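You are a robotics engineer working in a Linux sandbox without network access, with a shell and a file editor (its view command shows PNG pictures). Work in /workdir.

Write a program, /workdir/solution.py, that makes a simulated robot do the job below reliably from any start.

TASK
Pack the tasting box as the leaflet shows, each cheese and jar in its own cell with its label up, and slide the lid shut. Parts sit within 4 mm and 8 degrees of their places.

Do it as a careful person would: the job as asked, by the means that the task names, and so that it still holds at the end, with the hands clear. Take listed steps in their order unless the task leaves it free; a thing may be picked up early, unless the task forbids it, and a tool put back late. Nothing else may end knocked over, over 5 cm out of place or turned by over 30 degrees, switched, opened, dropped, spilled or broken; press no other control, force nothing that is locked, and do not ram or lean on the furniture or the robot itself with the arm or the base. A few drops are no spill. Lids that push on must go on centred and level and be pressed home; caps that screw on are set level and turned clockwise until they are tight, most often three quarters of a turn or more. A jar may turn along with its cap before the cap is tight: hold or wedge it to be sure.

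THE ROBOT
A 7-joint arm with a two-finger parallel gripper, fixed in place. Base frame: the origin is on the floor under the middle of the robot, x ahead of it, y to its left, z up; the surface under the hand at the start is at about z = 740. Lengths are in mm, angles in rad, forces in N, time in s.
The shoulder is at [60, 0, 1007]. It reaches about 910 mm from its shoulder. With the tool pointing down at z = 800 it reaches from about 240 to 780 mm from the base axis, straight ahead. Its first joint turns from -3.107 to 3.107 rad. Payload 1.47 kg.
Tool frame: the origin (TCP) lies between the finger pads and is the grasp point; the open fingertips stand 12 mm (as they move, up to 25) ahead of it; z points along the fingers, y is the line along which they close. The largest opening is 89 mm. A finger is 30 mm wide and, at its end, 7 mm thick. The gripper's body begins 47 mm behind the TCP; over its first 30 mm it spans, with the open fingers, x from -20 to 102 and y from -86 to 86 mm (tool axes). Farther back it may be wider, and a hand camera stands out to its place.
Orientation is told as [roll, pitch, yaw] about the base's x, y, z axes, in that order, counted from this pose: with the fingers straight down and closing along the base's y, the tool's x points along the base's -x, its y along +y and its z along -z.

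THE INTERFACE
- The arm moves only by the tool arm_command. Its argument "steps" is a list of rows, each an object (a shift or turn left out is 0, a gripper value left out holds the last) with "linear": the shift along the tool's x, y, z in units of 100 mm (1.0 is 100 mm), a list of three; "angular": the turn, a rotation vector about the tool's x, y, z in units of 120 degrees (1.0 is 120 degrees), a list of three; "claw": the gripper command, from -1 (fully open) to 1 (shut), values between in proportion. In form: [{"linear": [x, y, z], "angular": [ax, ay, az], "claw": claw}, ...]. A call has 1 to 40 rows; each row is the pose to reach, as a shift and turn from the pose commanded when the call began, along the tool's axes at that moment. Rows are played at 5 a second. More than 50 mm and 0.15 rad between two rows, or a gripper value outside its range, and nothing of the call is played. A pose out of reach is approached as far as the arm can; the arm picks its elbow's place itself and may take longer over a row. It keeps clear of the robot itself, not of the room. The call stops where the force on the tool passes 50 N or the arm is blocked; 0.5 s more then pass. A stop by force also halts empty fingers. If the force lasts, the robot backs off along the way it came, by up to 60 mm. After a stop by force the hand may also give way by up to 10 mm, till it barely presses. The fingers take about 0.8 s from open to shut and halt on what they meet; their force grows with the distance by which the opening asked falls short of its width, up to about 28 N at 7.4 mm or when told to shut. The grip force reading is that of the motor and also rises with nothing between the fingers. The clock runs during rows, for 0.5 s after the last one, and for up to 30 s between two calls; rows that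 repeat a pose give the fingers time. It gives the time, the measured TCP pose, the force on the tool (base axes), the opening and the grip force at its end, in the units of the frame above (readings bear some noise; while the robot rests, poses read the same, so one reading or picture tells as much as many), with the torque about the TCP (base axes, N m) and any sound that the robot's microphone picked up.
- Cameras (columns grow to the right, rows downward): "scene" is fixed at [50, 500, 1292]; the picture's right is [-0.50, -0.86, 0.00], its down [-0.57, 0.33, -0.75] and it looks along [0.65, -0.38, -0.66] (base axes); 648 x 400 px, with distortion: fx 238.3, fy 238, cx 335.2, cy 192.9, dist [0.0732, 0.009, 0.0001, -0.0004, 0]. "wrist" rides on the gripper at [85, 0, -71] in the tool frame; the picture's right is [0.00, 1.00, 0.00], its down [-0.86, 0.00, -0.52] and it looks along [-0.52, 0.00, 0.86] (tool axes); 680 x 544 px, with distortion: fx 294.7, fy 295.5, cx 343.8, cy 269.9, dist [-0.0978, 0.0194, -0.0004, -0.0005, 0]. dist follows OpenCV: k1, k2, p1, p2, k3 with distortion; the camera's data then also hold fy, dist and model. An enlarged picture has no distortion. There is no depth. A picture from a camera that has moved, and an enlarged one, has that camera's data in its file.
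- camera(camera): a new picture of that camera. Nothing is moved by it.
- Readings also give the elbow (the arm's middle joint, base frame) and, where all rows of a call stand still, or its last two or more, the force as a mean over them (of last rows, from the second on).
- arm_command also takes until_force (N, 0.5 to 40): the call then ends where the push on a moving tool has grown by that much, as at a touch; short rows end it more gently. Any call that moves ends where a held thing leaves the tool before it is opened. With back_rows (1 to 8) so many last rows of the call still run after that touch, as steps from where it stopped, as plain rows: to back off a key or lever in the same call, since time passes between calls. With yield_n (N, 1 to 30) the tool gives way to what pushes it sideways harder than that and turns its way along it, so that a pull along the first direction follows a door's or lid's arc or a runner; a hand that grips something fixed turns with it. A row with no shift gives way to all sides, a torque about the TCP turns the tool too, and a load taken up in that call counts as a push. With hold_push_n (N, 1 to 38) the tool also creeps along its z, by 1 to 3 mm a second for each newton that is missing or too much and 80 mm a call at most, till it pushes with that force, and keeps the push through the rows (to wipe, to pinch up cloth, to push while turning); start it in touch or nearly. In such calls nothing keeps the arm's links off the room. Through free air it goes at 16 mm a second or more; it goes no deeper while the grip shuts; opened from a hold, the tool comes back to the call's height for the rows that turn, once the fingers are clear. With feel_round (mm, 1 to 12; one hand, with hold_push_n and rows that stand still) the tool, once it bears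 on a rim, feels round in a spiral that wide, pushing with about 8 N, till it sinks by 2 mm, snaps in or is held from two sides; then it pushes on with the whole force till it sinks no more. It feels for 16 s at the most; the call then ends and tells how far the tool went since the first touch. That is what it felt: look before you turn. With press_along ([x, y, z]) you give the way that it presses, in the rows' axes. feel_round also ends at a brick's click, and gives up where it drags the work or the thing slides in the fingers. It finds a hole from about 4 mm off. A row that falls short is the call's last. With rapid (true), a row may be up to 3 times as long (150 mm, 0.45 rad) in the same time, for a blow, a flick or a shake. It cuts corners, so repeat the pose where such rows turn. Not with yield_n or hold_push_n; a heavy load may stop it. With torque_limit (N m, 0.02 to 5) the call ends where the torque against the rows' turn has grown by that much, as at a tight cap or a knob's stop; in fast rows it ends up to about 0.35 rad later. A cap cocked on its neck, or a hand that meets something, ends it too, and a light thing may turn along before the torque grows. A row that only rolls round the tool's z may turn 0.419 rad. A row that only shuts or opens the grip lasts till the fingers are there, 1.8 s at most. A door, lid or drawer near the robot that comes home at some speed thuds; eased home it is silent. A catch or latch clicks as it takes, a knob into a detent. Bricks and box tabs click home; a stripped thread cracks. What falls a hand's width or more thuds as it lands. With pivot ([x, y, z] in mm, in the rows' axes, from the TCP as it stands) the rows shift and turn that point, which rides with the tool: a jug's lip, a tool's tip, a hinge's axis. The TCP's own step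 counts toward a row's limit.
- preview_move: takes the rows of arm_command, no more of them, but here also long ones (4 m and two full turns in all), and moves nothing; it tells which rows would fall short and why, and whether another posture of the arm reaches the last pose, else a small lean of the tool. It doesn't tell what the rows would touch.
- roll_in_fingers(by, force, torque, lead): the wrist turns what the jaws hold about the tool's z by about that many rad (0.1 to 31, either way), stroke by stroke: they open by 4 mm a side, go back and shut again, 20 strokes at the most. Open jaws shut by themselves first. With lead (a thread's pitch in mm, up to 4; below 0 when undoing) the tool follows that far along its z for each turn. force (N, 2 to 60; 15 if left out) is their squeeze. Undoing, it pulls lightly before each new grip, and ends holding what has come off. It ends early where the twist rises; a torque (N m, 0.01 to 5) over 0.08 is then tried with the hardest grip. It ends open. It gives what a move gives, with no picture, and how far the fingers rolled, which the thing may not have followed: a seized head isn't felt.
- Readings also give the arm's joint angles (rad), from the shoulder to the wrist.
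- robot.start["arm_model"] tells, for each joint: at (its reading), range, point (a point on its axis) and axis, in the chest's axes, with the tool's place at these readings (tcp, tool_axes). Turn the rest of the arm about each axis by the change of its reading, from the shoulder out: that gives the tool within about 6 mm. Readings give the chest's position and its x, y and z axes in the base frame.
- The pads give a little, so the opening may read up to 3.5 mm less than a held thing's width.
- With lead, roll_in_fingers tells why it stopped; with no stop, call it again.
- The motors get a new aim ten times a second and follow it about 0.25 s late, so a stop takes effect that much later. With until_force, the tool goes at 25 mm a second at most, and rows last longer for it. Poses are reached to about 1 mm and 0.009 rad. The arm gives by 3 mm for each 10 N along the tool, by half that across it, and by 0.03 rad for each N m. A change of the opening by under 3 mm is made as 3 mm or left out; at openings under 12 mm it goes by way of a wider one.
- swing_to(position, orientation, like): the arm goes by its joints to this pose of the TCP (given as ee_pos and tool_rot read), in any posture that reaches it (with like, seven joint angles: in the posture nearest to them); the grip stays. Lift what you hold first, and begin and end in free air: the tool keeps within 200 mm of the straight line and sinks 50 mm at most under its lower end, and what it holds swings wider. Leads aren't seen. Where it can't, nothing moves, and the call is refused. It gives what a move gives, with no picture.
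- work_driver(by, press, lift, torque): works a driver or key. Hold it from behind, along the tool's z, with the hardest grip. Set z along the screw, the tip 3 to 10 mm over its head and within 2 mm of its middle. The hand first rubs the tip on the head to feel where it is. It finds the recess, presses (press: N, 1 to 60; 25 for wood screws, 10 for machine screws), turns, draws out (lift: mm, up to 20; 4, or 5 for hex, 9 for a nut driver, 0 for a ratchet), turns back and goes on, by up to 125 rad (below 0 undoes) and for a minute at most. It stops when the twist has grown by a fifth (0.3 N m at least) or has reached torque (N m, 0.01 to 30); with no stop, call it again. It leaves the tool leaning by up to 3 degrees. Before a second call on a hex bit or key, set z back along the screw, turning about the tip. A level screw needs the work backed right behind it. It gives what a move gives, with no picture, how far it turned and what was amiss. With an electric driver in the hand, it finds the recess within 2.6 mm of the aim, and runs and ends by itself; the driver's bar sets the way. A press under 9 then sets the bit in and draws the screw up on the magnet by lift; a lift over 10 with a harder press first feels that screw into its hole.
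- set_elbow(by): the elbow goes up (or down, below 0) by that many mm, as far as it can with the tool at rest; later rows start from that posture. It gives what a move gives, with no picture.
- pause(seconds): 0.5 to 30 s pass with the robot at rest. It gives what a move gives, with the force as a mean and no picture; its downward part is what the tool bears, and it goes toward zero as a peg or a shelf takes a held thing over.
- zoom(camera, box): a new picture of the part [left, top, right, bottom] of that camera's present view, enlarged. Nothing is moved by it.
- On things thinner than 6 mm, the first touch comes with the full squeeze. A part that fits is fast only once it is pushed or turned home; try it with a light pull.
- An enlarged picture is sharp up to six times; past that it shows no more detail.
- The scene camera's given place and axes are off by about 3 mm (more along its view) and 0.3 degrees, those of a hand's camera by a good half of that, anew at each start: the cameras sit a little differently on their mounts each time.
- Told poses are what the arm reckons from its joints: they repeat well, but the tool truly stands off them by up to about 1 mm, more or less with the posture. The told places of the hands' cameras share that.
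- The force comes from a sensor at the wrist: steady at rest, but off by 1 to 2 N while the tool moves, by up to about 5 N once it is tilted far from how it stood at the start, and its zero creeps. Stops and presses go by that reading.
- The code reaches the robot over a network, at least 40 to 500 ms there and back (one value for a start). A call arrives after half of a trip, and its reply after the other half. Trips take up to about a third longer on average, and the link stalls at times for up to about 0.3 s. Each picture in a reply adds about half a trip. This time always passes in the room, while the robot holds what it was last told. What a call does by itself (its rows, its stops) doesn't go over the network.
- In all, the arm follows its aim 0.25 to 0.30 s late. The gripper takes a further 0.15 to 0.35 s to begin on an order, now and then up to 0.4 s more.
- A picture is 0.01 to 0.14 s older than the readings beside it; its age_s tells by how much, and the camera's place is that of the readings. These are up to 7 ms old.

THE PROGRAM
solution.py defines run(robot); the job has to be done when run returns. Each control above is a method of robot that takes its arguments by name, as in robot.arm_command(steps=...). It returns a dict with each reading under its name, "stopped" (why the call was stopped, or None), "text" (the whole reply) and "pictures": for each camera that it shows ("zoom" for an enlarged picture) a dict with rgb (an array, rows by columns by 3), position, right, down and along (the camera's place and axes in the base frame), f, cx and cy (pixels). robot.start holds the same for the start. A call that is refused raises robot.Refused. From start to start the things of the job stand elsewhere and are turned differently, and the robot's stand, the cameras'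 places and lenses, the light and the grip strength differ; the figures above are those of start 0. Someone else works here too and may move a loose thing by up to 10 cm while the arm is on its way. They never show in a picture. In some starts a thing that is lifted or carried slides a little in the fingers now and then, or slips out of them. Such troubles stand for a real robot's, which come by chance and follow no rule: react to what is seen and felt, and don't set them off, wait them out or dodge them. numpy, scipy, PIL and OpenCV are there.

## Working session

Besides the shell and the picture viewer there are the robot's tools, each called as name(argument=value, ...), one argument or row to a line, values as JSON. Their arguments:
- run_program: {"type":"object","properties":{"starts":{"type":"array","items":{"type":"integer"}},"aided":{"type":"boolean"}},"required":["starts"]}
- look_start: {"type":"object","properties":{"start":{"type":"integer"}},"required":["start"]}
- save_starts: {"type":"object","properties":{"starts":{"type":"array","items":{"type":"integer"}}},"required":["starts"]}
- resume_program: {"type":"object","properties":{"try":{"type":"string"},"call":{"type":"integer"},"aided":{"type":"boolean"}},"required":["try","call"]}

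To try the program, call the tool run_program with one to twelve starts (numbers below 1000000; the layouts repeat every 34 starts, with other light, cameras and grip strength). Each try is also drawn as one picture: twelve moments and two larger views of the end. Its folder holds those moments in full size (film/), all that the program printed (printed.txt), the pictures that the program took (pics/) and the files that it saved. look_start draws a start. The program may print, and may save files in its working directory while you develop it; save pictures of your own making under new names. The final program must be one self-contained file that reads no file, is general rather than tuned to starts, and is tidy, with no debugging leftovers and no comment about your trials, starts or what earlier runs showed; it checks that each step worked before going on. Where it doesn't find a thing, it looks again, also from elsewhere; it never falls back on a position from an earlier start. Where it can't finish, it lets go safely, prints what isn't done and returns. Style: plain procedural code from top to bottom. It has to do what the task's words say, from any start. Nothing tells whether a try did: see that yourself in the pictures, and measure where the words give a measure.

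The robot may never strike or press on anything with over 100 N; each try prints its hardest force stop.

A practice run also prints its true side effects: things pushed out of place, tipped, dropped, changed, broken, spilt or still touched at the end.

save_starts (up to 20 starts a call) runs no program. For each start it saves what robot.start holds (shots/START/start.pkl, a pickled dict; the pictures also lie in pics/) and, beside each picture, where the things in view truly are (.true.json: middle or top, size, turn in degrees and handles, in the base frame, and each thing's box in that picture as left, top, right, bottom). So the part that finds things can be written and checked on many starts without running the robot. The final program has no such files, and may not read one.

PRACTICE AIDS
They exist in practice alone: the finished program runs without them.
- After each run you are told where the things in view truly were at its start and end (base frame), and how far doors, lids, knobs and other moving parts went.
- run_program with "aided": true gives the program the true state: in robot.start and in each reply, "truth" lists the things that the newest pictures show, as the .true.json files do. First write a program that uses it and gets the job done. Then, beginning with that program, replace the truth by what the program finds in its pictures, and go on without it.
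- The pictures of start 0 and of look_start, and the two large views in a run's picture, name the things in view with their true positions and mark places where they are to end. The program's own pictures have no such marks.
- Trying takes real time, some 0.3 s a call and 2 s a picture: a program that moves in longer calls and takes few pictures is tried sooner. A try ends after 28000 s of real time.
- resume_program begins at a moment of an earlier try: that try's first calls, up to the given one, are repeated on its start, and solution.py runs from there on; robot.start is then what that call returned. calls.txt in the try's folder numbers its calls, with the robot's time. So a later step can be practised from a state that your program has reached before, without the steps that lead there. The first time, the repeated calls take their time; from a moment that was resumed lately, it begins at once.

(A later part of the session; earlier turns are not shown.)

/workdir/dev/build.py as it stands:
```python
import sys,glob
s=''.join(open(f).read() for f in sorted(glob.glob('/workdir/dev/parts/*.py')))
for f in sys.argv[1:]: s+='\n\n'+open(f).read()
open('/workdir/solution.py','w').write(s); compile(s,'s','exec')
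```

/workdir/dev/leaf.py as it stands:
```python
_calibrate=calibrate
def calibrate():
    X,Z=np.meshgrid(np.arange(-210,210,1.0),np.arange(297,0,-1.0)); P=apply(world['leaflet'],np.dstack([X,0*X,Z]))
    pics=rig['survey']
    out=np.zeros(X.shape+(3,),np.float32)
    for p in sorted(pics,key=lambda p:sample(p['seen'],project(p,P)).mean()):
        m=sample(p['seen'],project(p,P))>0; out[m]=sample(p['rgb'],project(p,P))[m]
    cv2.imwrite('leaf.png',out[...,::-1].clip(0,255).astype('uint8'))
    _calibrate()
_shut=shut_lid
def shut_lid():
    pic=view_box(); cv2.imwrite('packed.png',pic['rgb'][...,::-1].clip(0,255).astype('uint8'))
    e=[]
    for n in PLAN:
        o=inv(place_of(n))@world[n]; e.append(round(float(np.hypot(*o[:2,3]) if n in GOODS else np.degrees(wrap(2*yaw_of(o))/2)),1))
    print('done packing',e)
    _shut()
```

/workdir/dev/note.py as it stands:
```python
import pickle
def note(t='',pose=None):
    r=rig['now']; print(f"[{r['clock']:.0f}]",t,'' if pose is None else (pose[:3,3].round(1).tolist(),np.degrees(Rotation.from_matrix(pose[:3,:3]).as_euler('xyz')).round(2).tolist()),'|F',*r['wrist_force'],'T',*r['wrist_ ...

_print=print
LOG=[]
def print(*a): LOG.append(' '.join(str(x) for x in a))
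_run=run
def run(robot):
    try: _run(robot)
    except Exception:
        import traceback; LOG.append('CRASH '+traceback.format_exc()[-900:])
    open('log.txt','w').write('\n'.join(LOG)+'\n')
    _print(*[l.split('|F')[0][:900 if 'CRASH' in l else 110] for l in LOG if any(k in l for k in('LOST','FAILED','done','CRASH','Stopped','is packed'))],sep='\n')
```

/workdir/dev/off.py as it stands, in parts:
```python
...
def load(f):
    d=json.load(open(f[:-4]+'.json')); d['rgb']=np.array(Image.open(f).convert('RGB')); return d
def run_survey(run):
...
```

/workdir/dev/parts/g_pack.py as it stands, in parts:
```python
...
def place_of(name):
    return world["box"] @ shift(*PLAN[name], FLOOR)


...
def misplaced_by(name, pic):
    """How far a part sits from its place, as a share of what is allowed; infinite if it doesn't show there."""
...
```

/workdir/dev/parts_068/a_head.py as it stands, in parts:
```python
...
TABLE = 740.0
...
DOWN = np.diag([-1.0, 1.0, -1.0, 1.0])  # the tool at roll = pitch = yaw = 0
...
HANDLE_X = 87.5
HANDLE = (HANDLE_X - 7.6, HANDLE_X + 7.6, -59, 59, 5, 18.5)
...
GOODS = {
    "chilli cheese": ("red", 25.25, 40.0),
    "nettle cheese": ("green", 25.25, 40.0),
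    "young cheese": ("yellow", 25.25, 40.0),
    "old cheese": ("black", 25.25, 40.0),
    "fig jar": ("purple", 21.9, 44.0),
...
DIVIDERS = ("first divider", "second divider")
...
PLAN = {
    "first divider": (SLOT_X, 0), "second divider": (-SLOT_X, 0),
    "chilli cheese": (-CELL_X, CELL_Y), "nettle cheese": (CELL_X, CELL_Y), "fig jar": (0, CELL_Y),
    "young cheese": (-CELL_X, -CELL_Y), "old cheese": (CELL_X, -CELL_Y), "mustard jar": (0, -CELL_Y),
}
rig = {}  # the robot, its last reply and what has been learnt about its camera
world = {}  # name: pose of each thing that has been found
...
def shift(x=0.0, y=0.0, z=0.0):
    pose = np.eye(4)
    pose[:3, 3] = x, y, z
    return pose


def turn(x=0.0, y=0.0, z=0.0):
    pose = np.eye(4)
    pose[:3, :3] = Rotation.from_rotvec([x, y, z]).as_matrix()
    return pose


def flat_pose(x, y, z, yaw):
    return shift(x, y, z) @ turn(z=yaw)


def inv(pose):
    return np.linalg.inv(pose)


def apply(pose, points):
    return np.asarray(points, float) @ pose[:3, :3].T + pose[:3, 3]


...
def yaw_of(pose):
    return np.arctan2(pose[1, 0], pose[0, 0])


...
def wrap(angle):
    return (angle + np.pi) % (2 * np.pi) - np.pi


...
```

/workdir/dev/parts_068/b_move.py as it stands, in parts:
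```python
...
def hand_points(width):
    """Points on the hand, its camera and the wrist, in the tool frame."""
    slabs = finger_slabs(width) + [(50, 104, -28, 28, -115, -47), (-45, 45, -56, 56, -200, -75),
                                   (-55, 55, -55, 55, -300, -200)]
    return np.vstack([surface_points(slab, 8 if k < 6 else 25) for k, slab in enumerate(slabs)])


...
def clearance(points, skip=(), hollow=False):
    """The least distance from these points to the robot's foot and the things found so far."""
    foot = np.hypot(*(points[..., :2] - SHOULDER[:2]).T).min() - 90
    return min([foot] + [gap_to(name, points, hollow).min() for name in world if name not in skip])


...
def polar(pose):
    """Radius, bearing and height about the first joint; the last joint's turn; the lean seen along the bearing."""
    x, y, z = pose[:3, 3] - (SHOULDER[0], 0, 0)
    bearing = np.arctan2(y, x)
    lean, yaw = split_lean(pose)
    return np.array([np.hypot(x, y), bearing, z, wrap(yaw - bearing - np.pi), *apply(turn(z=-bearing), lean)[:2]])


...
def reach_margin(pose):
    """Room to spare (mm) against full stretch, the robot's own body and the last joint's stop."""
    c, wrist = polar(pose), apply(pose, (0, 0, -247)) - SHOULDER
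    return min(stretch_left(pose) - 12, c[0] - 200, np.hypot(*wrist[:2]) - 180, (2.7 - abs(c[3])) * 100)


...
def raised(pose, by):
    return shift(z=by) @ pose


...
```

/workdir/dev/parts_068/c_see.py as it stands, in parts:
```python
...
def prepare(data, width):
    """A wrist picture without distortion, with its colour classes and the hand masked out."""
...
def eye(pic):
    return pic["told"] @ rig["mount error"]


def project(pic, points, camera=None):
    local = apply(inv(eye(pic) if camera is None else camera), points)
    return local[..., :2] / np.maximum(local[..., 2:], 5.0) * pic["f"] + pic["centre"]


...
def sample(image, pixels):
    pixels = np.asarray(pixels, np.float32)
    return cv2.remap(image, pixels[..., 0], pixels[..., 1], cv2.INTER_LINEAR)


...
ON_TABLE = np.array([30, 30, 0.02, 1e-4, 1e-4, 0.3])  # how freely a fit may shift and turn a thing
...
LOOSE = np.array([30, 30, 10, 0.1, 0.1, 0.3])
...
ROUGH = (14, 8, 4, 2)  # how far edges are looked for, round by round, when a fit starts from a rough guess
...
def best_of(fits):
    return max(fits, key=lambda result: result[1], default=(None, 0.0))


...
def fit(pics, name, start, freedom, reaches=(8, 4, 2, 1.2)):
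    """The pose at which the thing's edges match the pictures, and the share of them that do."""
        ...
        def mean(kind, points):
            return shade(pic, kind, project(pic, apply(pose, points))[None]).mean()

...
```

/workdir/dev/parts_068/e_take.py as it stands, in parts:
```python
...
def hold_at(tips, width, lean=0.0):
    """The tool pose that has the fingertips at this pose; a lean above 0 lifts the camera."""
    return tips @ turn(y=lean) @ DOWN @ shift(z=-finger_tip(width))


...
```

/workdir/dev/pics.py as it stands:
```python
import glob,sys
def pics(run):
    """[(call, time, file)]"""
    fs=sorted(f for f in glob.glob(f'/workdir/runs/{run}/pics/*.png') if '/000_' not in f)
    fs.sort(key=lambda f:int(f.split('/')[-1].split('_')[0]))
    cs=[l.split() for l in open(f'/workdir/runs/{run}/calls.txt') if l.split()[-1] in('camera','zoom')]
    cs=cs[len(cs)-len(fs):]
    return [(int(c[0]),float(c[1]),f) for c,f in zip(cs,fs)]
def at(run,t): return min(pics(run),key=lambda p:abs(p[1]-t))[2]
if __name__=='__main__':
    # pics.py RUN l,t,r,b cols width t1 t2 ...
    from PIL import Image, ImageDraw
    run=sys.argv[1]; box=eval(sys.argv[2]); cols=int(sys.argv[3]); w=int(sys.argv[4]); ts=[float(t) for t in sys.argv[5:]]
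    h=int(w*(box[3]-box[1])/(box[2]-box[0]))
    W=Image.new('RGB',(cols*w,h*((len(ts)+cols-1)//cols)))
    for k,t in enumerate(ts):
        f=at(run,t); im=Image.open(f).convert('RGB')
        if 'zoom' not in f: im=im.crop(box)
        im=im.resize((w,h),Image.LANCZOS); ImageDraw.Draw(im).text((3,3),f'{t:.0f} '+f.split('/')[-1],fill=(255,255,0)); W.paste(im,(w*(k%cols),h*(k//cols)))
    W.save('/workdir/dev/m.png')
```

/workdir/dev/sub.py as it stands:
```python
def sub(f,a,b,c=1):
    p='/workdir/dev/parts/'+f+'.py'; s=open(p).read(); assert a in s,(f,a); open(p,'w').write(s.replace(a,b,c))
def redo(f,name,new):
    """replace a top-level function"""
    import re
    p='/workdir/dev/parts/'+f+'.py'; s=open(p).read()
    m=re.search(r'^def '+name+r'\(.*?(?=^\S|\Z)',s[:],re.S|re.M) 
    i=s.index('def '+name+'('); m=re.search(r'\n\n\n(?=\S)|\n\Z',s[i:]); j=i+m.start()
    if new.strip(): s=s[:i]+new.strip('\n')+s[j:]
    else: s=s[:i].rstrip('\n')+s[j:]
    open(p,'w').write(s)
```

View /workdir/dev/m.png

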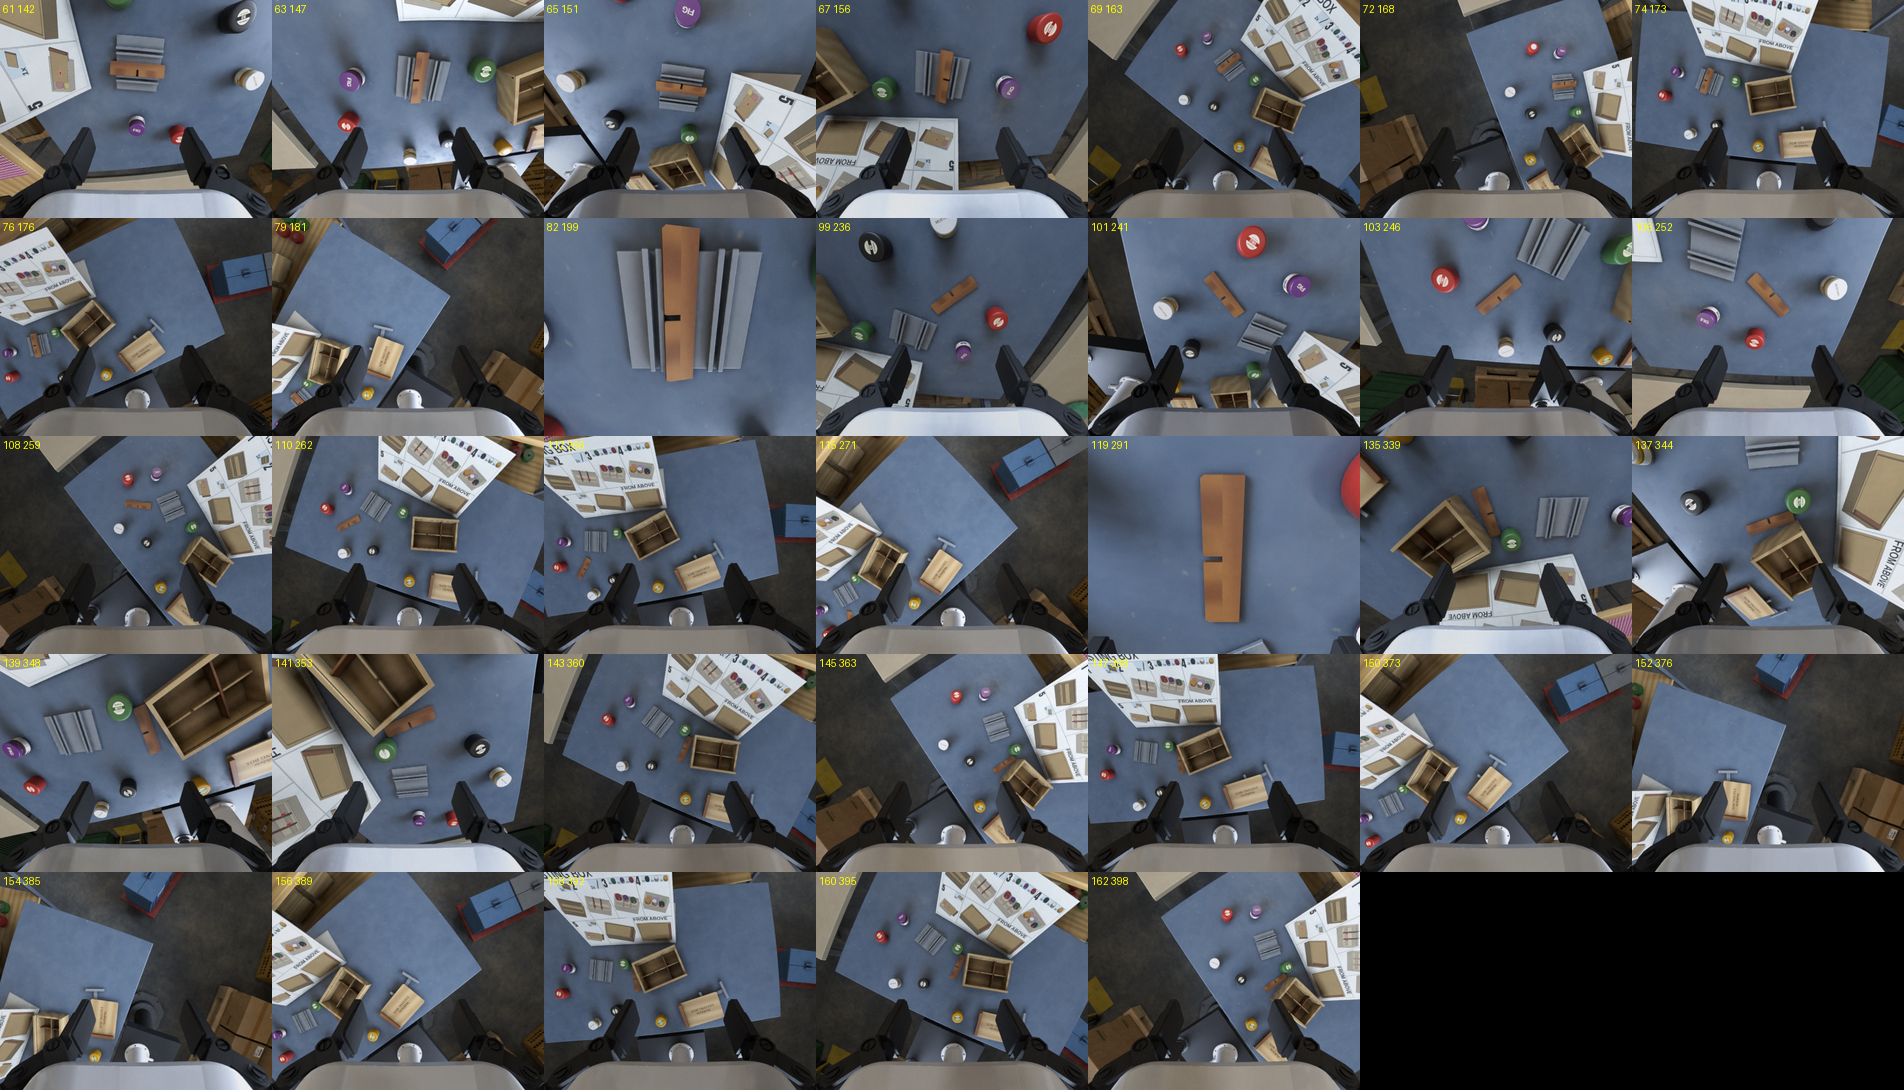

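```bash
cd /workdir && cat > dev/e.py <<'E'
exec(open('/workdir/dev/sub.py').read())
redo('e_take','pressing_pose','''
def pressing_pose(name):
    """A tool pose that puts the shut fingertips on top of a flat thing, as near its middle as the arm can get."""
    spots = [(x, 0, 5) for x in (0, -30, 30, -60)] + [(HANDLE_X, y, HANDLE[5]) for y in (0, 35, -35)]
    if name in DIVIDERS:
        spots = [(2 * np.sign(world[name][2, 0]), y, z) for z in (15, 4, 26) for y in (0, 35, -35)]
    twists, points = sorted(np.arange(-6, 7) * np.pi / 12, key=abs), hand_points(0)
    for room, point, lean in itertools.product((5, 0), apply(world[name], spots), np.arange(0, 0.65, 0.1)):
        bearing = polar(shift(*point) @ DOWN)[1]
        ahead = hold_at(flat_pose(*point[:2], point[2] + 16 * np.sin(lean), bearing + np.pi), 0, lean)
        for pose in (ahead @ turn(z=twist) for twist in twists):
            if (min(reach_margin(raised(pose, height)) for height in (-15, 40)) > 0
                    and clearance(apply(pose, points), [name]) > room):
                return pose
    raise RuntimeError(f"there is no way to grip the {name}")
''')
E
python3 dev/e.py && python3 dev/build.py dev/note.py dev/leaf.py
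cat > dev/packed.py <<'E'
# measures the packed parts in the last enlarged view of the open box of each try, and lays these views side by side
import sys; sys.path.insert(0,'/workdir/dev')
def note(*a): pass
exec(open('/workdir/dev/off.py').read())
import pics as PP
from PIL import ImageDraw
ims=[]
for run in sys.argv[1:]:
    sv=run_survey(run); P=PP.pics(run); done=False
    for c,t,f in P[::-1]:
        if 'zoom' not in f: continue
        d=load(f)
        if not 950<d['position'][2]<1100: continue
        pic=prepare(d,88.8)
        if (pic['class']['red']>30).mean()<.008 or (pic['class']['green']>30).mean()<.008 or (pic['class']['purple']>30).mean()<.005: continue
        world.clear(); o=eye(pic)[:3,3]; r=eye(pic)[:3,:3]@[(340-pic['centre'][0])/pic['f'],(272-pic['centre'][1])/pic['f'],1]; m=o+r*(773-o[2])/r[2]
        rig['packed']=[]; box,q=best_of(fit([pic],'box',flat_pose(*m[:2],TABLE,y),ON_TABLE,(20,*ROUGH)) for y in np.arange(0,6.28,.2))
        if q<.4: continue
        world['box']=box=fit([pic],'box',box,LOOSE)[0]; out=[]
        for n in PLAN: world[n]=place_of(n); rig['packed'].append(n)
        for n in PLAN:
            e=misplaced_by(n,pic); off=inv(place_of(n))@world[n]
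            out.append(None if e==np.inf else round(float(np.hypot(*off[:2,3]) if n in GOODS else np.degrees(wrap(2*yaw_of(off))/2)),1))
        print(run,'t',t,'q',round(q,2),out)
        X,Y=np.meshgrid(np.arange(-115,115,.6),np.arange(85,-85,-.6)); im=Image.fromarray(sample(pic['rgb'],project(pic,apply(box,np.dstack([X,Y,0*X+46])))).clip(0,255).astype('u1'))
        ImageDraw.Draw(im).text((3,3),run,fill=(255,255,0)); ims.append(im); done=True; break
    if not done: print(run,'no view')
w,h=ims[0].size; W=Image.new('RGB',(4*w,h*((len(ims)+3)//4)))
for k,im in enumerate(ims): W.paste(im,(w*(k%4),h*(k//4)))
W.save('/workdir/dev/m.png')
E
python3 dev/packed.py $(cd runs; ls -d 068_* | grep -v 125)
```

```text
068_start115 t 654.5 q 0.55 [0.3, -0.2, 0.3, 1.7, 0.9, 0.8, 2.2, 1.3]
068_start116 t 400.4 q 1.0 [0.4, None, 1.7, 1.4, 0.2, 0.7, 1.9, 0.6]
068_start117 t 491.2 q 0.79 [-0.3, None, 0.8, 0.3, 0.8, 0.3, 0.7, 1.1]
068_start118 t 403.5 q 0.99 [-0.3, -0.5, 0.9, 0.8, 0.4, 1.2, 1.2, 0.9]
068_start119 t 445.1 q 0.69 [0.5, None, 1.6, 1.5, 1.6, 1.1, 1.9, 1.3]
068_start120 t 412.4 q 0.97 [None, 0.1, 0.6, 2.1, 0.5, 1.5, 0.9, 0.5]
068_start121 t 732.8 q 0.99 [-0.2, 0.2, 1.3, 1.3, 1.1, 1.7, 0.8, 0.9]
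068_start122 t 636.8 q 0.79 [-0.1, None, 0.4, 0.4, 0.5, 0.6, 1.4, 0.7]
068_start123 t 565.3 q 0.82 [-0.4, 0.1, 0.7, 2.0, 0.6, 0.4, 1.6, 0.8]
068_start124 t 411.9 q 0.94 [0.2, -0.5, 1.6, 2.4, 1.1, 0.6, 0.6, 0.7]
068_start126 t 453.2 q 0.5 [-0.3, -0.1, 0.6, 0.8, 1.5, 1.1, 2.6, 1.1]
```

View /workdir/dev/m.png

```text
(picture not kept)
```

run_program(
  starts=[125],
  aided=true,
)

```text
start 125: the program ran to its end; ended at 820 s after 418 calls; force stops 0; side effects: none; picture: runs/069_start125/film.png
truly, at the start (base frame, mm): open tasting box middle [496.0, 40.0, 773.0], turned -74.0 degrees; cross divider middle [540.0, 371.0, 761.0], turned -105.0 degrees; cross divider middle [525.0, 313.0, 761.0], turned -105.0 degrees; baby chilli cheese middle [446.0, 559.0, 760.0], turned 157.0 degrees; mini fig jam jar middle [563.0, 498.0, 762.0], turned 156.0 degrees; baby nettle cheese middle [545.0, 206.0, 760.0], turned -102.0 degrees; baby young cheese middle [258.0, 72.0, 760.0], turned 119.0 degrees; mini mustard jar middle [275.0, 406.0, 762.0], turned 122.0 degrees; baby old cheese middle [332.0, 279.0, 760.0], turned 10.0 degrees; sliding box lid middle [282.0, -123.0, 761.0], turned 103.0 degrees; divider block middle [532.0, 342.0, 748.0], turned -105.0 degrees
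truly, at the end (base frame, mm): open tasting box middle [497.0, 44.0, 773.0], turned -74.0 degrees; sliding box lid middle [498.0, 41.0, 803.0], turned -74.0 degrees; leaflet middle [732.0, 156.0, 873.0], turned -96.0 degrees; lid rest middle [347.0, -193.0, 747.0], turned -70.0 degrees; divider block middle [532.0, 341.0, 748.0], turned -105.0 degrees
[182] LOST chilli cheese ([445.1, 558.7, 797.1], [-0.05, -0.02, 22.17]) 
[419] LOST young cheese ([449.5, 94.5, 754.2], [-0.15, 0.06, -51.93]) 
[469] LOST old cheese ([381.8, 230.8, 822.3], [0.23, -0.03, 6.67]) 
[566] LOST mustard jar ([310.5, 377.9, 822.7], [0.16, 0.04, -4.59]) 
[607] LOST mustard jar ([308.9, 353.7, 822.9], [0.12, -0.26, -4.82]) 
done packing [-0.1, 0.3, 0.4, 1.6, 0.5, 0.7, 0.8, 1.0]
The box is packed and shut.
```

```bash
cd /workdir && sed -i "s/^CASES={/CASES={352.6:((497,41,740,-74),1,'second divider',(469,169)),/" dev/x24.py && python3 dev/build.py dev/note.py dev/x24.py
```

```text
(no output)
```

resume_program(
  try="068_start125",
  call=141,
  aided=true,
)

```text
start 125: the program ran to its end; ended at 676 s after 135 calls; force stops 0; side effects: none; picture: runs/070_start125/film.png
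truly, at the start (base frame, mm): open tasting box middle [496.0, 40.0, 773.0], turned -74.0 degrees; cross divider middle [540.0, 371.0, 761.0], turned -105.0 degrees; cross divider middle [525.0, 313.0, 761.0], turned -105.0 degrees; baby chilli cheese middle [446.0, 559.0, 760.0], turned 157.0 degrees; mini fig jam jar middle [563.0, 498.0, 762.0], turned 156.0 degrees; baby nettle cheese middle [545.0, 206.0, 760.0], turned -102.0 degrees; baby young cheese middle [258.0, 72.0, 760.0], turned 119.0 degrees; mini mustard jar middle [275.0, 406.0, 762.0], turned 122.0 degrees; baby old cheese middle [332.0, 279.0, 760.0], turned 10.0 degrees; sliding box lid middle [282.0, -123.0, 761.0], turned 103.0 degrees; divider block middle [532.0, 342.0, 748.0], turned -105.0 degrees
truly, at the end (base frame, mm): open tasting box middle [499.0, 42.0, 773.0], turned -74.0 degrees; cross divider middle [491.0, 72.0, 760.0], turned -74.0 degrees; cross divider middle [508.0, 12.0, 760.0], turned -74.0 degrees; baby chilli cheese middle [446.0, 559.0, 760.0], turned 157.0 degrees; mini fig jam jar middle [563.0, 498.0, 762.0], turned 156.0 degrees; baby nettle cheese middle [545.0, 206.0, 760.0], turned -102.0 degrees; baby young cheese middle [258.0, 72.0, 760.0], turned 119.0 degrees; mini mustard jar middle [275.0, 406.0, 762.0], turned 122.0 degrees; baby old cheese middle [332.0, 279.0, 760.0], turned 10.0 degrees; sliding box lid middle [282.0, -123.0, 761.0], turned 103.0 degrees; leaflet middle [732.0, 156.0, 873.0], turned -96.0 degrees; lid rest middle [347.0, -193.0, 747.0], turned -70.0 degrees; divider block middle [532.0, 342.0, 748.0], turned -105.0 degrees
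done {'first divider': np.float64(0.04962647254627228), 'second divider': np.float64(0.024688274195540316)}
```

```bash
cd /workdir && r=$(ls runs | tail -1); echo $r; cut -d'|' -f1 runs/$r/log.txt | grep -v "any way\|spot box\|stop stopped" | cut -c1-150 | sed -n 1,45p
```

```text
070_start125
[416] calibrated [0.0155, -0.072, -1.9022, -0.0028, -0.0002, -0.0001] rms 0.27 n 4  
[432] nearby second divider q 0.94 ([468.4, 183.9, 742.4], [92.34, -90.0, -1.93]) 
[483] draw [-75.  27.   0.] [4.4220e+02 3.9000e-01 7.6826e+02 1.3100e+00 0.0000e+00 0.0000e+00]  
[505] pressing ([0.1, 1.1, -0.0], [-0.17, -0.11, -0.23]) 
[511] drawn ([37.4, -68.3, 0.3], [-0.52, 0.0, -0.23]) 
[536] nearby second divider q 0.96 ([396.7, 210.8, 742.1], [-177.54, -90.0, -91.75]) 
[560] take second divider [390.44, 0.53, 765.25, -0.52, 0.0, 0.0]  
[608] set down ([0.3, -0.2, 0.5], [0.03, -0.12, 0.11]) 
[612] take second divider [455.15, 0.37, 822.02, -0.09, -1.13, 0.1]  
[659] divider down ([0.6, 0.6, 2.7], [0.37, -0.12, -0.24]) 
[669] pressed ([1.0, 0.2, -0.2], [0.16, 0.01, -0.0]) 
[671] sits second divider q 0.94 ([0.2, 0.0, 0.0], [0.0, 0.0, -0.17]) 
[676] sits first divider q 1.00 ([0.2, -0.0, 0.0], [-0.0, -0.0, -0.09]) 
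[676] sits second divider q 0.89 ([0.1, 0.0, 0.0], [-0.0, -0.0, -0.01]) 
done {'first divider': np.float64(0.04962647254627228), 'second divider': np.float64(0.024688274195540316)}
```

```bash
cd /workdir && python3 dev/final.py && cp -r dev/parts dev/parts_071 && cp solution.py dev/final_071.py
```

```text
2380 lines; 0 over 120; 120 longest
```

run_program(
  starts=[127,128,129,130,131,132,133,134,135,136,137,138],
)

```text
start 127: the program ran to its end; ended at 607 s after 328 calls; force stops 0; side effects: none; picture: runs/071_start127/film.png
truly, at the start (base frame, mm): open tasting box middle [551.0, 162.0, 773.0], turned 92.0 degrees; cross divider middle [536.0, 454.0, 761.0], turned -63.0 degrees; cross divider middle [563.0, 400.0, 761.0], turned -63.0 degrees; baby chilli cheese middle [365.0, 656.0, 760.0], turned 148.0 degrees; mini fig jam jar middle [671.0, 292.0, 762.0], turned 39.0 degrees; baby nettle cheese middle [537.0, 572.0, 760.0], turned -146.0 degrees; baby young cheese middle [390.0, 432.0, 760.0], turned 92.0 degrees; mini mustard jar middle [400.0, 534.0, 762.0], turned 60.0 degrees; baby old cheese middle [422.0, 339.0, 760.0], turned 66.0 degrees; sliding box lid middle [374.0, -135.0, 759.0], turned 117.0 degrees; lid rest middle [387.0, -21.0, 747.0], turned -101.0 degrees; divider block middle [549.0, 427.0, 748.0], turned -63.0 degrees
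truly, at the end (base frame, mm): open tasting box middle [552.0, 161.0, 773.0], turned 92.0 degrees; sliding box lid middle [553.0, 164.0, 803.0], turned 92.0 degrees; leaflet middle [847.0, 158.0, 873.0], turned -90.0 degrees; lid rest middle [387.0, -21.0, 747.0], turned -101.0 degrees; divider block middle [549.0, 427.0, 748.0], turned -63.0 degrees
The box is packed and shut.

start 128: the program ran to its end; ended at 996 s after 532 calls; force stops 0; side effects: none; picture: runs/071_start128/film.png
truly, at the start (base frame, mm): open tasting box middle [490.0, 23.0, 773.0], turned 161.0 degrees; cross divider middle [660.0, 330.0, 761.0], turned -90.0 degrees; cross divider middle [660.0, 270.0, 761.0], turned -90.0 degrees; baby chilli cheese middle [711.0, 414.0, 760.0], turned 3.0 degrees; mini fig jam jar middle [687.0, 88.0, 762.0], turned 89.0 degrees; baby nettle cheese middle [593.0, 183.0, 760.0], turned -30.0 degrees; baby young cheese middle [389.0, 280.0, 760.0], turned 146.0 degrees; mini mustard jar middle [541.0, 348.0, 762.0], turned 11.0 degrees; baby old cheese middle [556.0, 431.0, 760.0], turned 28.0 degrees; sliding box lid middle [484.0, -334.0, 761.0], turned -131.0 degrees; lid rest middle [522.0, -255.0, 747.0], turned -121.0 degrees
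truly, at the end (base frame, mm): open tasting box middle [492.0, 23.0, 773.0], turned 152.0 degrees; sliding box lid middle [489.0, 25.0, 803.0], turned 152.0 degrees; lid rest middle [522.0, -255.0, 747.0], turned -121.0 degrees; leaflet middle [859.0, -1.0, 873.0], turned -84.0 degrees; divider block middle [660.0, 300.0, 748.0], turned -90.0 degrees
The box is packed and shut.

start 129: the program ran to its end; ended at 595 s after 348 calls; force stops 0; side effects: none; picture: runs/071_start129/film.png
truly, at the start (base frame, mm): open tasting box middle [449.0, 89.0, 773.0], turned 101.0 degrees; cross divider middle [612.0, 341.0, 761.0], turned -76.0 degrees; cross divider middle [627.0, 283.0, 761.0], turned -76.0 degrees; baby chilli cheese middle [526.0, 453.0, 760.0], turned -16.0 degrees; mini fig jam jar middle [478.0, 323.0, 762.0], turned -172.0 degrees; baby nettle cheese middle [372.0, 264.0, 760.0], turned -71.0 degrees; baby young cheese middle [332.0, 497.0, 760.0], turned -82.0 degrees; mini mustard jar middle [382.0, 412.0, 762.0], turned 3.0 degrees; baby old cheese middle [274.0, 275.0, 760.0], turned -2.0 degrees; sliding box lid middle [420.0, -128.0, 757.0], turned 177.0 degrees; leaflet middle [713.0, -35.0, 873.0], turned -89.0 degrees; divider block middle [620.0, 312.0, 748.0], turned -76.0 degrees
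truly, at the end (base frame, mm): open tasting box middle [450.0, 87.0, 773.0], turned 101.0 degrees; sliding box lid middle [450.0, 91.0, 803.0], turned 101.0 degrees; leaflet middle [713.0, -35.0, 873.0], turned -89.0 degrees; divider block middle [620.0, 312.0, 748.0], turned -76.0 degrees; lid rest middle [307.0, -216.0, 747.0], turned -86.0 degrees
The box is packed and shut.

start 130: the program ran to its end; ended at 616 s after 332 calls; force stops 0; side effects: none; picture: runs/071_start130/film.png
truly, at the start (base frame, mm): open tasting box middle [503.0, 207.0, 773.0], turned -117.0 degrees; cross divider middle [549.0, 490.0, 761.0], turned -86.0 degrees; cross divider middle [554.0, 430.0, 761.0], turned -86.0 degrees; baby chilli cheese middle [429.0, 651.0, 760.0], turned 145.0 degrees; mini fig jam jar middle [361.0, 420.0, 762.0], turned 72.0 degrees; baby nettle cheese middle [307.0, 703.0, 760.0], turned -66.0 degrees; baby young cheese middle [412.0, 543.0, 760.0], turned 170.0 degrees; mini mustard jar middle [326.0, 322.0, 762.0], turned -91.0 degrees; baby old cheese middle [285.0, 593.0, 760.0], turned -148.0 degrees; sliding box lid middle [465.0, -122.0, 763.0], turned 91.0 degrees; lid rest middle [444.0, -87.0, 747.0], turned -70.0 degrees; leaflet middle [753.0, 209.0, 873.0], turned -97.0 degrees
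truly, at the end (base frame, mm): open tasting box middle [505.0, 211.0, 773.0], turned -118.0 degrees; sliding box lid middle [503.0, 208.0, 803.0], turned -118.0 degrees; leaflet middle [753.0, 209.0, 873.0], turned -97.0 degrees; divider block middle [552.0, 462.0, 748.0], turned -86.0 degrees; lid rest middle [444.0, -87.0, 747.0], turned -70.0 degrees
The box is packed and shut.

start 131: the program ran to its end; ended at 809 s after 415 calls; force stops 0; side effects: none; picture: runs/071_start131/film.png
truly, at the start (base frame, mm): open tasting box middle [470.0, 145.0, 773.0], turned -79.0 degrees; cross divider middle [531.0, 422.0, 761.0], turned -97.0 degrees; cross divider middle [524.0, 363.0, 761.0], turned -97.0 degrees; baby chilli cheese middle [399.0, 457.0, 760.0], turned 82.0 degrees; mini fig jam jar middle [531.0, 536.0, 762.0], turned 56.0 degrees; baby nettle cheese middle [288.0, 412.0, 760.0], turned -34.0 degrees; baby young cheese middle [297.0, 181.0, 760.0], turned 104.0 degrees; mini mustard jar middle [423.0, 544.0, 762.0], turned -111.0 degrees; baby old cheese middle [353.0, 316.0, 760.0], turned -1.0 degrees; sliding box lid middle [422.0, -107.0, 758.0], turned -16.0 degrees; divider block middle [527.0, 392.0, 748.0], turned -97.0 degrees
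truly, at the end (base frame, mm): open tasting box middle [473.0, 148.0, 773.0], turned -80.0 degrees; sliding box lid middle [474.0, 144.0, 803.0], turned -80.0 degrees; leaflet middle [750.0, 77.0, 873.0], turned -93.0 degrees; divider block middle [527.0, 394.0, 748.0], turned -97.0 degrees; lid rest middle [386.0, -212.0, 747.0], turned -83.0 degrees
The box is packed and shut.

start 132: the program ran to its end; ended at 470 s after 270 calls; force stops 0; side effects: none; picture: runs/071_start132/film.png
truly, at the start (base frame, mm): open tasting box middle [476.0, 75.0, 773.0], turned -101.0 degrees; cross divider middle [594.0, 313.0, 761.0], turned -117.0 degrees; cross divider middle [567.0, 259.0, 761.0], turned -117.0 degrees; baby chilli cheese middle [383.0, 546.0, 760.0], turned -80.0 degrees; mini fig jam jar middle [259.0, 40.0, 762.0], turned 163.0 degrees; baby nettle cheese middle [332.0, 277.0, 760.0], turned -72.0 degrees; baby young cheese middle [297.0, 164.0, 760.0], turned 35.0 degrees; mini mustard jar middle [249.0, 489.0, 762.0], turned -123.0 degrees; baby old cheese middle [375.0, 430.0, 760.0], turned 84.0 degrees; sliding box lid middle [440.0, -171.0, 763.0], turned 33.0 degrees; lid rest middle [397.0, -141.0, 747.0], turned -105.0 degrees; divider block middle [581.0, 286.0, 748.0], turned -117.0 degrees; leaflet middle [758.0, -36.0, 873.0], turned -92.0 degrees
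truly, at the end (base frame, mm): open tasting box middle [477.0, 75.0, 773.0], turned -101.0 degrees; sliding box lid middle [476.0, 72.0, 803.0], turned -101.0 degrees; lid rest middle [397.0, -141.0, 747.0], turned -105.0 degrees; leaflet middle [758.0, -36.0, 873.0], turned -92.0 degrees; divider block middle [581.0, 286.0, 748.0], turned -117.0 degrees
The box is packed and shut.

start 133: the program ran to its end; ended at 822 s after 376 calls; force stops 0; side effects: none; picture: runs/071_start133/film.png
truly, at the start (base frame, mm): open tasting box middle [388.0, 212.0, 773.0], turned -4.0 degrees; cross divider middle [380.0, 450.0, 761.0], turned -62.0 degrees; cross divider middle [408.0, 397.0, 761.0], turned -62.0 degrees; baby chilli cheese middle [511.0, 674.0, 760.0], turned -22.0 degrees; mini fig jam jar middle [280.0, 360.0, 762.0], turned 84.0 degrees; baby nettle cheese middle [426.0, 733.0, 760.0], turned 94.0 degrees; baby young cheese middle [296.0, 642.0, 760.0], turned 106.0 degrees; mini mustard jar middle [372.0, 612.0, 762.0], turned 86.0 degrees; baby old cheese middle [258.0, 463.0, 760.0], turned -76.0 degrees; sliding box lid middle [466.0, 15.0, 761.0], turned -95.0 degrees; divider block middle [394.0, 423.0, 748.0], turned -62.0 degrees; leaflet middle [694.0, 209.0, 873.0], turned -92.0 degrees
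truly, at the end (base frame, mm): open tasting box middle [367.0, 208.0, 773.0], turned 55.0 degrees; sliding box lid middle [370.0, 211.0, 803.0], turned 55.0 degrees; divider block middle [394.0, 423.0, 748.0], turned -62.0 degrees; leaflet middle [694.0, 209.0, 873.0], turned -92.0 degrees; lid rest middle [435.0, -64.0, 747.0], turned -55.0 degrees
The box is packed and shut.

start 134: the program ran to its end; ended at 777 s after 457 calls; force stops 0; side effects: none; picture: runs/071_start134/film.png
truly, at the start (base frame, mm): open tasting box middle [477.0, 253.0, 773.0], turned -95.0 degrees; cross divider middle [525.0, 546.0, 761.0], turned -58.0 degrees; cross divider middle [556.0, 495.0, 761.0], turned -58.0 degrees; baby chilli cheese middle [505.0, 663.0, 760.0], turned -43.0 degrees; mini fig jam jar middle [418.0, 460.0, 762.0], turned 18.0 degrees; baby nettle cheese middle [626.0, 356.0, 760.0], turned 114.0 degrees; baby young cheese middle [306.0, 276.0, 760.0], turned -92.0 degrees; mini mustard jar middle [378.0, 649.0, 762.0], turned 75.0 degrees; baby old cheese middle [336.0, 555.0, 760.0], turned 174.0 degrees; sliding box lid middle [481.0, -9.0, 760.0], turned -2.0 degrees; lid rest middle [390.0, -53.0, 747.0], turned -107.0 degrees
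truly, at the end (base frame, mm): open tasting box middle [496.0, 252.0, 773.0], turned -96.0 degrees; sliding box lid middle [495.0, 249.0, 803.0], turned -96.0 degrees; leaflet middle [793.0, 244.0, 873.0], turned -84.0 degrees; divider block middle [540.0, 521.0, 748.0], turned -58.0 degrees; lid rest middle [390.0, -53.0, 747.0], turned -107.0 degrees
The box is packed and shut.

start 135: the program ran to its end; ended at 517 s after 294 calls; force stops 0; side effects: none; picture: runs/071_start135/film.png
truly, at the start (base frame, mm): open tasting box middle [483.0, 256.0, 773.0], turned -90.0 degrees; cross divider middle [579.0, 506.0, 761.0], turned -98.0 degrees; cross divider middle [571.0, 447.0, 761.0], turned -98.0 degrees; baby chilli cheese middle [289.0, 626.0, 760.0], turned -147.0 degrees; mini fig jam jar middle [338.0, 400.0, 762.0], turned -106.0 degrees; baby nettle cheese middle [341.0, 178.0, 760.0], turned -6.0 degrees; baby young cheese middle [429.0, 493.0, 760.0], turned 10.0 degrees; mini mustard jar middle [586.0, 597.0, 762.0], turned 53.0 degrees; baby old cheese middle [401.0, 590.0, 760.0], turned -46.0 degrees; sliding box lid middle [434.0, -51.0, 763.0], turned -33.0 degrees; lid rest middle [439.0, -141.0, 747.0], turned -61.0 degrees
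truly, at the end (base frame, mm): open tasting box middle [485.0, 258.0, 773.0], turned -90.0 degrees; sliding box lid middle [486.0, 254.0, 803.0], turned -90.0 degrees; leaflet middle [778.0, 264.0, 873.0], turned -84.0 degrees; divider block middle [575.0, 476.0, 748.0], turned -98.0 degrees
The box is packed and shut.

start 136: the program ran to its end; ended at 608 s after 324 calls; force stops 0; side effects: none; picture: runs/071_start136/film.png
truly, at the start (base frame, mm): open tasting box middle [465.0, 102.0, 773.0], turned -167.0 degrees; cross divider middle [491.0, 323.0, 761.0], turned -101.0 degrees; cross divider middle [480.0, 264.0, 761.0], turned -101.0 degrees; baby chilli cheese middle [400.0, 516.0, 760.0], turned 21.0 degrees; mini fig jam jar middle [303.0, 162.0, 762.0], turned -14.0 degrees; baby nettle cheese middle [293.0, 36.0, 760.0], turned 125.0 degrees; baby young cheese middle [288.0, 364.0, 760.0], turned -113.0 degrees; mini mustard jar middle [543.0, 440.0, 762.0], turned -76.0 degrees; baby old cheese middle [352.0, 240.0, 760.0], turned -173.0 degrees; sliding box lid middle [455.0, -87.0, 749.0], turned 172.0 degrees; divider block middle [485.0, 293.0, 748.0], turned -101.0 degrees
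truly, at the end (base frame, mm): open tasting box middle [467.0, 102.0, 773.0], turned 154.0 degrees; sliding box lid middle [464.0, 104.0, 803.0], turned 154.0 degrees; divider block middle [485.0, 293.0, 748.0], turned -101.0 degrees; leaflet middle [745.0, 131.0, 873.0], turned -87.0 degrees; lid rest middle [300.0, -190.0, 747.0], turned -90.0 degrees
The box is packed and shut.

start 137: the program ran to its end; ended at 621 s after 315 calls; force stops 0; side effects: none; picture: runs/071_start137/film.png
truly, at the start (base frame, mm): open tasting box middle [700.0, 237.0, 773.0], turned 159.0 degrees; cross divider middle [539.0, 428.0, 761.0], turned -65.0 degrees; cross divider middle [564.0, 373.0, 761.0], turned -65.0 degrees; baby chilli cheese middle [387.0, 443.0, 760.0], turned -10.0 degrees; mini fig jam jar middle [244.0, 346.0, 762.0], turned 91.0 degrees; baby nettle cheese middle [362.0, 358.0, 760.0], turned -135.0 degrees; baby young cheese middle [352.0, 550.0, 760.0], turned -150.0 degrees; mini mustard jar middle [537.0, 95.0, 762.0], turned 55.0 degrees; baby old cheese middle [665.0, 33.0, 760.0], turned -177.0 degrees; sliding box lid middle [930.0, 31.0, 758.0], turned -143.0 degrees; divider block middle [551.0, 401.0, 748.0], turned -65.0 degrees
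truly, at the end (base frame, mm): open tasting box middle [643.0, 199.0, 773.0], turned 159.0 degrees; sliding box lid middle [639.0, 200.0, 803.0], turned 159.0 degrees; divider block middle [551.0, 401.0, 748.0], turned -65.0 degrees; leaflet middle [884.0, 417.0, 873.0], turned -40.0 degrees; lid rest middle [822.0, -46.0, 747.0], turned -75.0 degrees
The box is packed and shut.

start 138: the program ran to its end; ended at 648 s after 354 calls; force stops 0; side effects: none; picture: runs/071_start138/film.png
truly, at the start (base frame, mm): open tasting box middle [661.0, 157.0, 773.0], turned 69.0 degrees; cross divider middle [635.0, 473.0, 761.0], turned -89.0 degrees; cross divider middle [636.0, 413.0, 761.0], turned -89.0 degrees; baby chilli cheese middle [459.0, 661.0, 760.0], turned -148.0 degrees; mini fig jam jar middle [492.0, 210.0, 762.0], turned 70.0 degrees; baby nettle cheese middle [661.0, 560.0, 760.0], turned 2.0 degrees; baby young cheese middle [512.0, 376.0, 760.0], turned -114.0 degrees; mini mustard jar middle [486.0, 541.0, 762.0], turned 0.0 degrees; baby old cheese middle [422.0, 303.0, 760.0], turned -31.0 degrees; sliding box lid middle [625.0, -217.0, 760.0], turned -130.0 degrees; lid rest middle [575.0, -138.0, 747.0], turned -67.0 degrees
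truly, at the end (base frame, mm): open tasting box middle [663.0, 154.0, 773.0], turned 108.0 degrees; sliding box lid middle [662.0, 157.0, 803.0], turned 108.0 degrees; leaflet middle [909.0, 154.0, 873.0], turned -80.0 degrees; divider block middle [636.0, 443.0, 748.0], turned -89.0 degrees; lid rest middle [575.0, -138.0, 747.0], turned -67.0 degrees
The box is packed and shut.
```

```bash
cd /workdir && python3 dev/packed.py $(cd runs; ls -d 071_*) && cp dev/m.png dev/m1.png && python3 - <<'E'
import sys,glob,json,os; sys.path.insert(0,'dev')
from pics import *
from PIL import Image, ImageDraw
out=[]
for run in sorted(os.path.basename(d) for d in glob.glob('runs/071_*')):
    P=pics(run); k=0; ev=[]
    z=[json.load(open(f[:-4]+'.json'))['position'][2] for c,t,f in P]
    while k<len(P)-3:
        g=P[k:k+4]
        if all('wrist' in f for c,t,f in g) and max(z[k:k+4])-min(z[k:k+4])<45 and 960<z[k]<1130 and all(b[0]-a[0]<=4 and b[1]-a[1]<9 for a,b in zip(g,g[1:])):
            ev.append(round(g[0][1])); out.append((run,g[1])); k+=4
        else: k+=1
    print(run,ev)
w,h=340,272; W=Image.new('RGB',(5*w,h*((len(out)+4)//5)))
for k,(run,(c,t,f)) in enumerate(out):
    im=Image.open(f).convert('RGB').resize((w,h),Image.LANCZOS); ImageDraw.Draw(im).text((3,3),f'{run[9:]} t={t:.0f}',fill=(255,255,0)); W.paste(im,(w*(k%5),h*(k//5)))
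W.save('dev/m2.png')
E
cmp solution.py dev/final_071.py && cmp solution.py runs/071_start127/solution.py && echo same file
```

```text
071_start127 t 497.4 q 0.86 [0.0, 0.0, 1.1, 1.0, 0.2, 1.1, 1.2, 0.0]
071_start128 t 887.5 q 0.94 [None, -0.1, 1.6, 0.6, 0.8, 0.8, 1.3, 0.3]
071_start129 t 458.9 q 0.91 [0.4, -0.2, 2.0, 0.9, 0.4, 0.6, 0.5, 0.5]
071_start130 t 501.4 q 0.63 [-0.1, None, 0.8, 0.4, 1.6, 1.2, 0.6, 1.4]
071_start131 t 696.8 q 0.98 [-0.3, 0.1, 1.0, 1.9, 0.5, 1.8, 0.8, 0.2]
071_start132 t 363.8 q 0.99 [0.4, 0.1, 1.5, 1.0, 0.8, 1.1, 1.0, 1.5]
071_start133 t 682.3 q 0.65 [0.1, None, 1.3, 0.3, 0.1, 0.9, 1.7, 1.6]
071_start134 t 676.3 q 0.99 [0.2, None, 2.6, 0.7, 0.7, 1.2, 1.2, 0.7]
071_start135 t 415.4 q 0.62 [0.3, 0.0, 0.7, 1.7, 0.4, 0.2, 1.9, 0.7]
071_start136 t 498.1 q 0.95 [None, -0.3, 0.9, 0.6, 0.4, 1.0, 0.4, 0.9]
071_start137 t 502.0 q 0.88 [0.2, -0.3, 0.4, 0.1, 0.5, 1.0, 0.4, 0.5]
071_start138 t 532.2 q 0.83 [-0.2, -0.2, 0.3, 1.8, 0.4, 2.5, 2.0, 0.6]
071_start127 []
071_start128 [228, 276, 337, 406, 512, 587, 623, 705, 749]
071_start129 [219, 332]
071_start130 []
071_start131 [99, 240, 308]
071_start132 []
071_start133 [502]
071_start134 []
071_start135 []
071_start136 [240]
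071_start137 [313]
071_start138 []
same file
```

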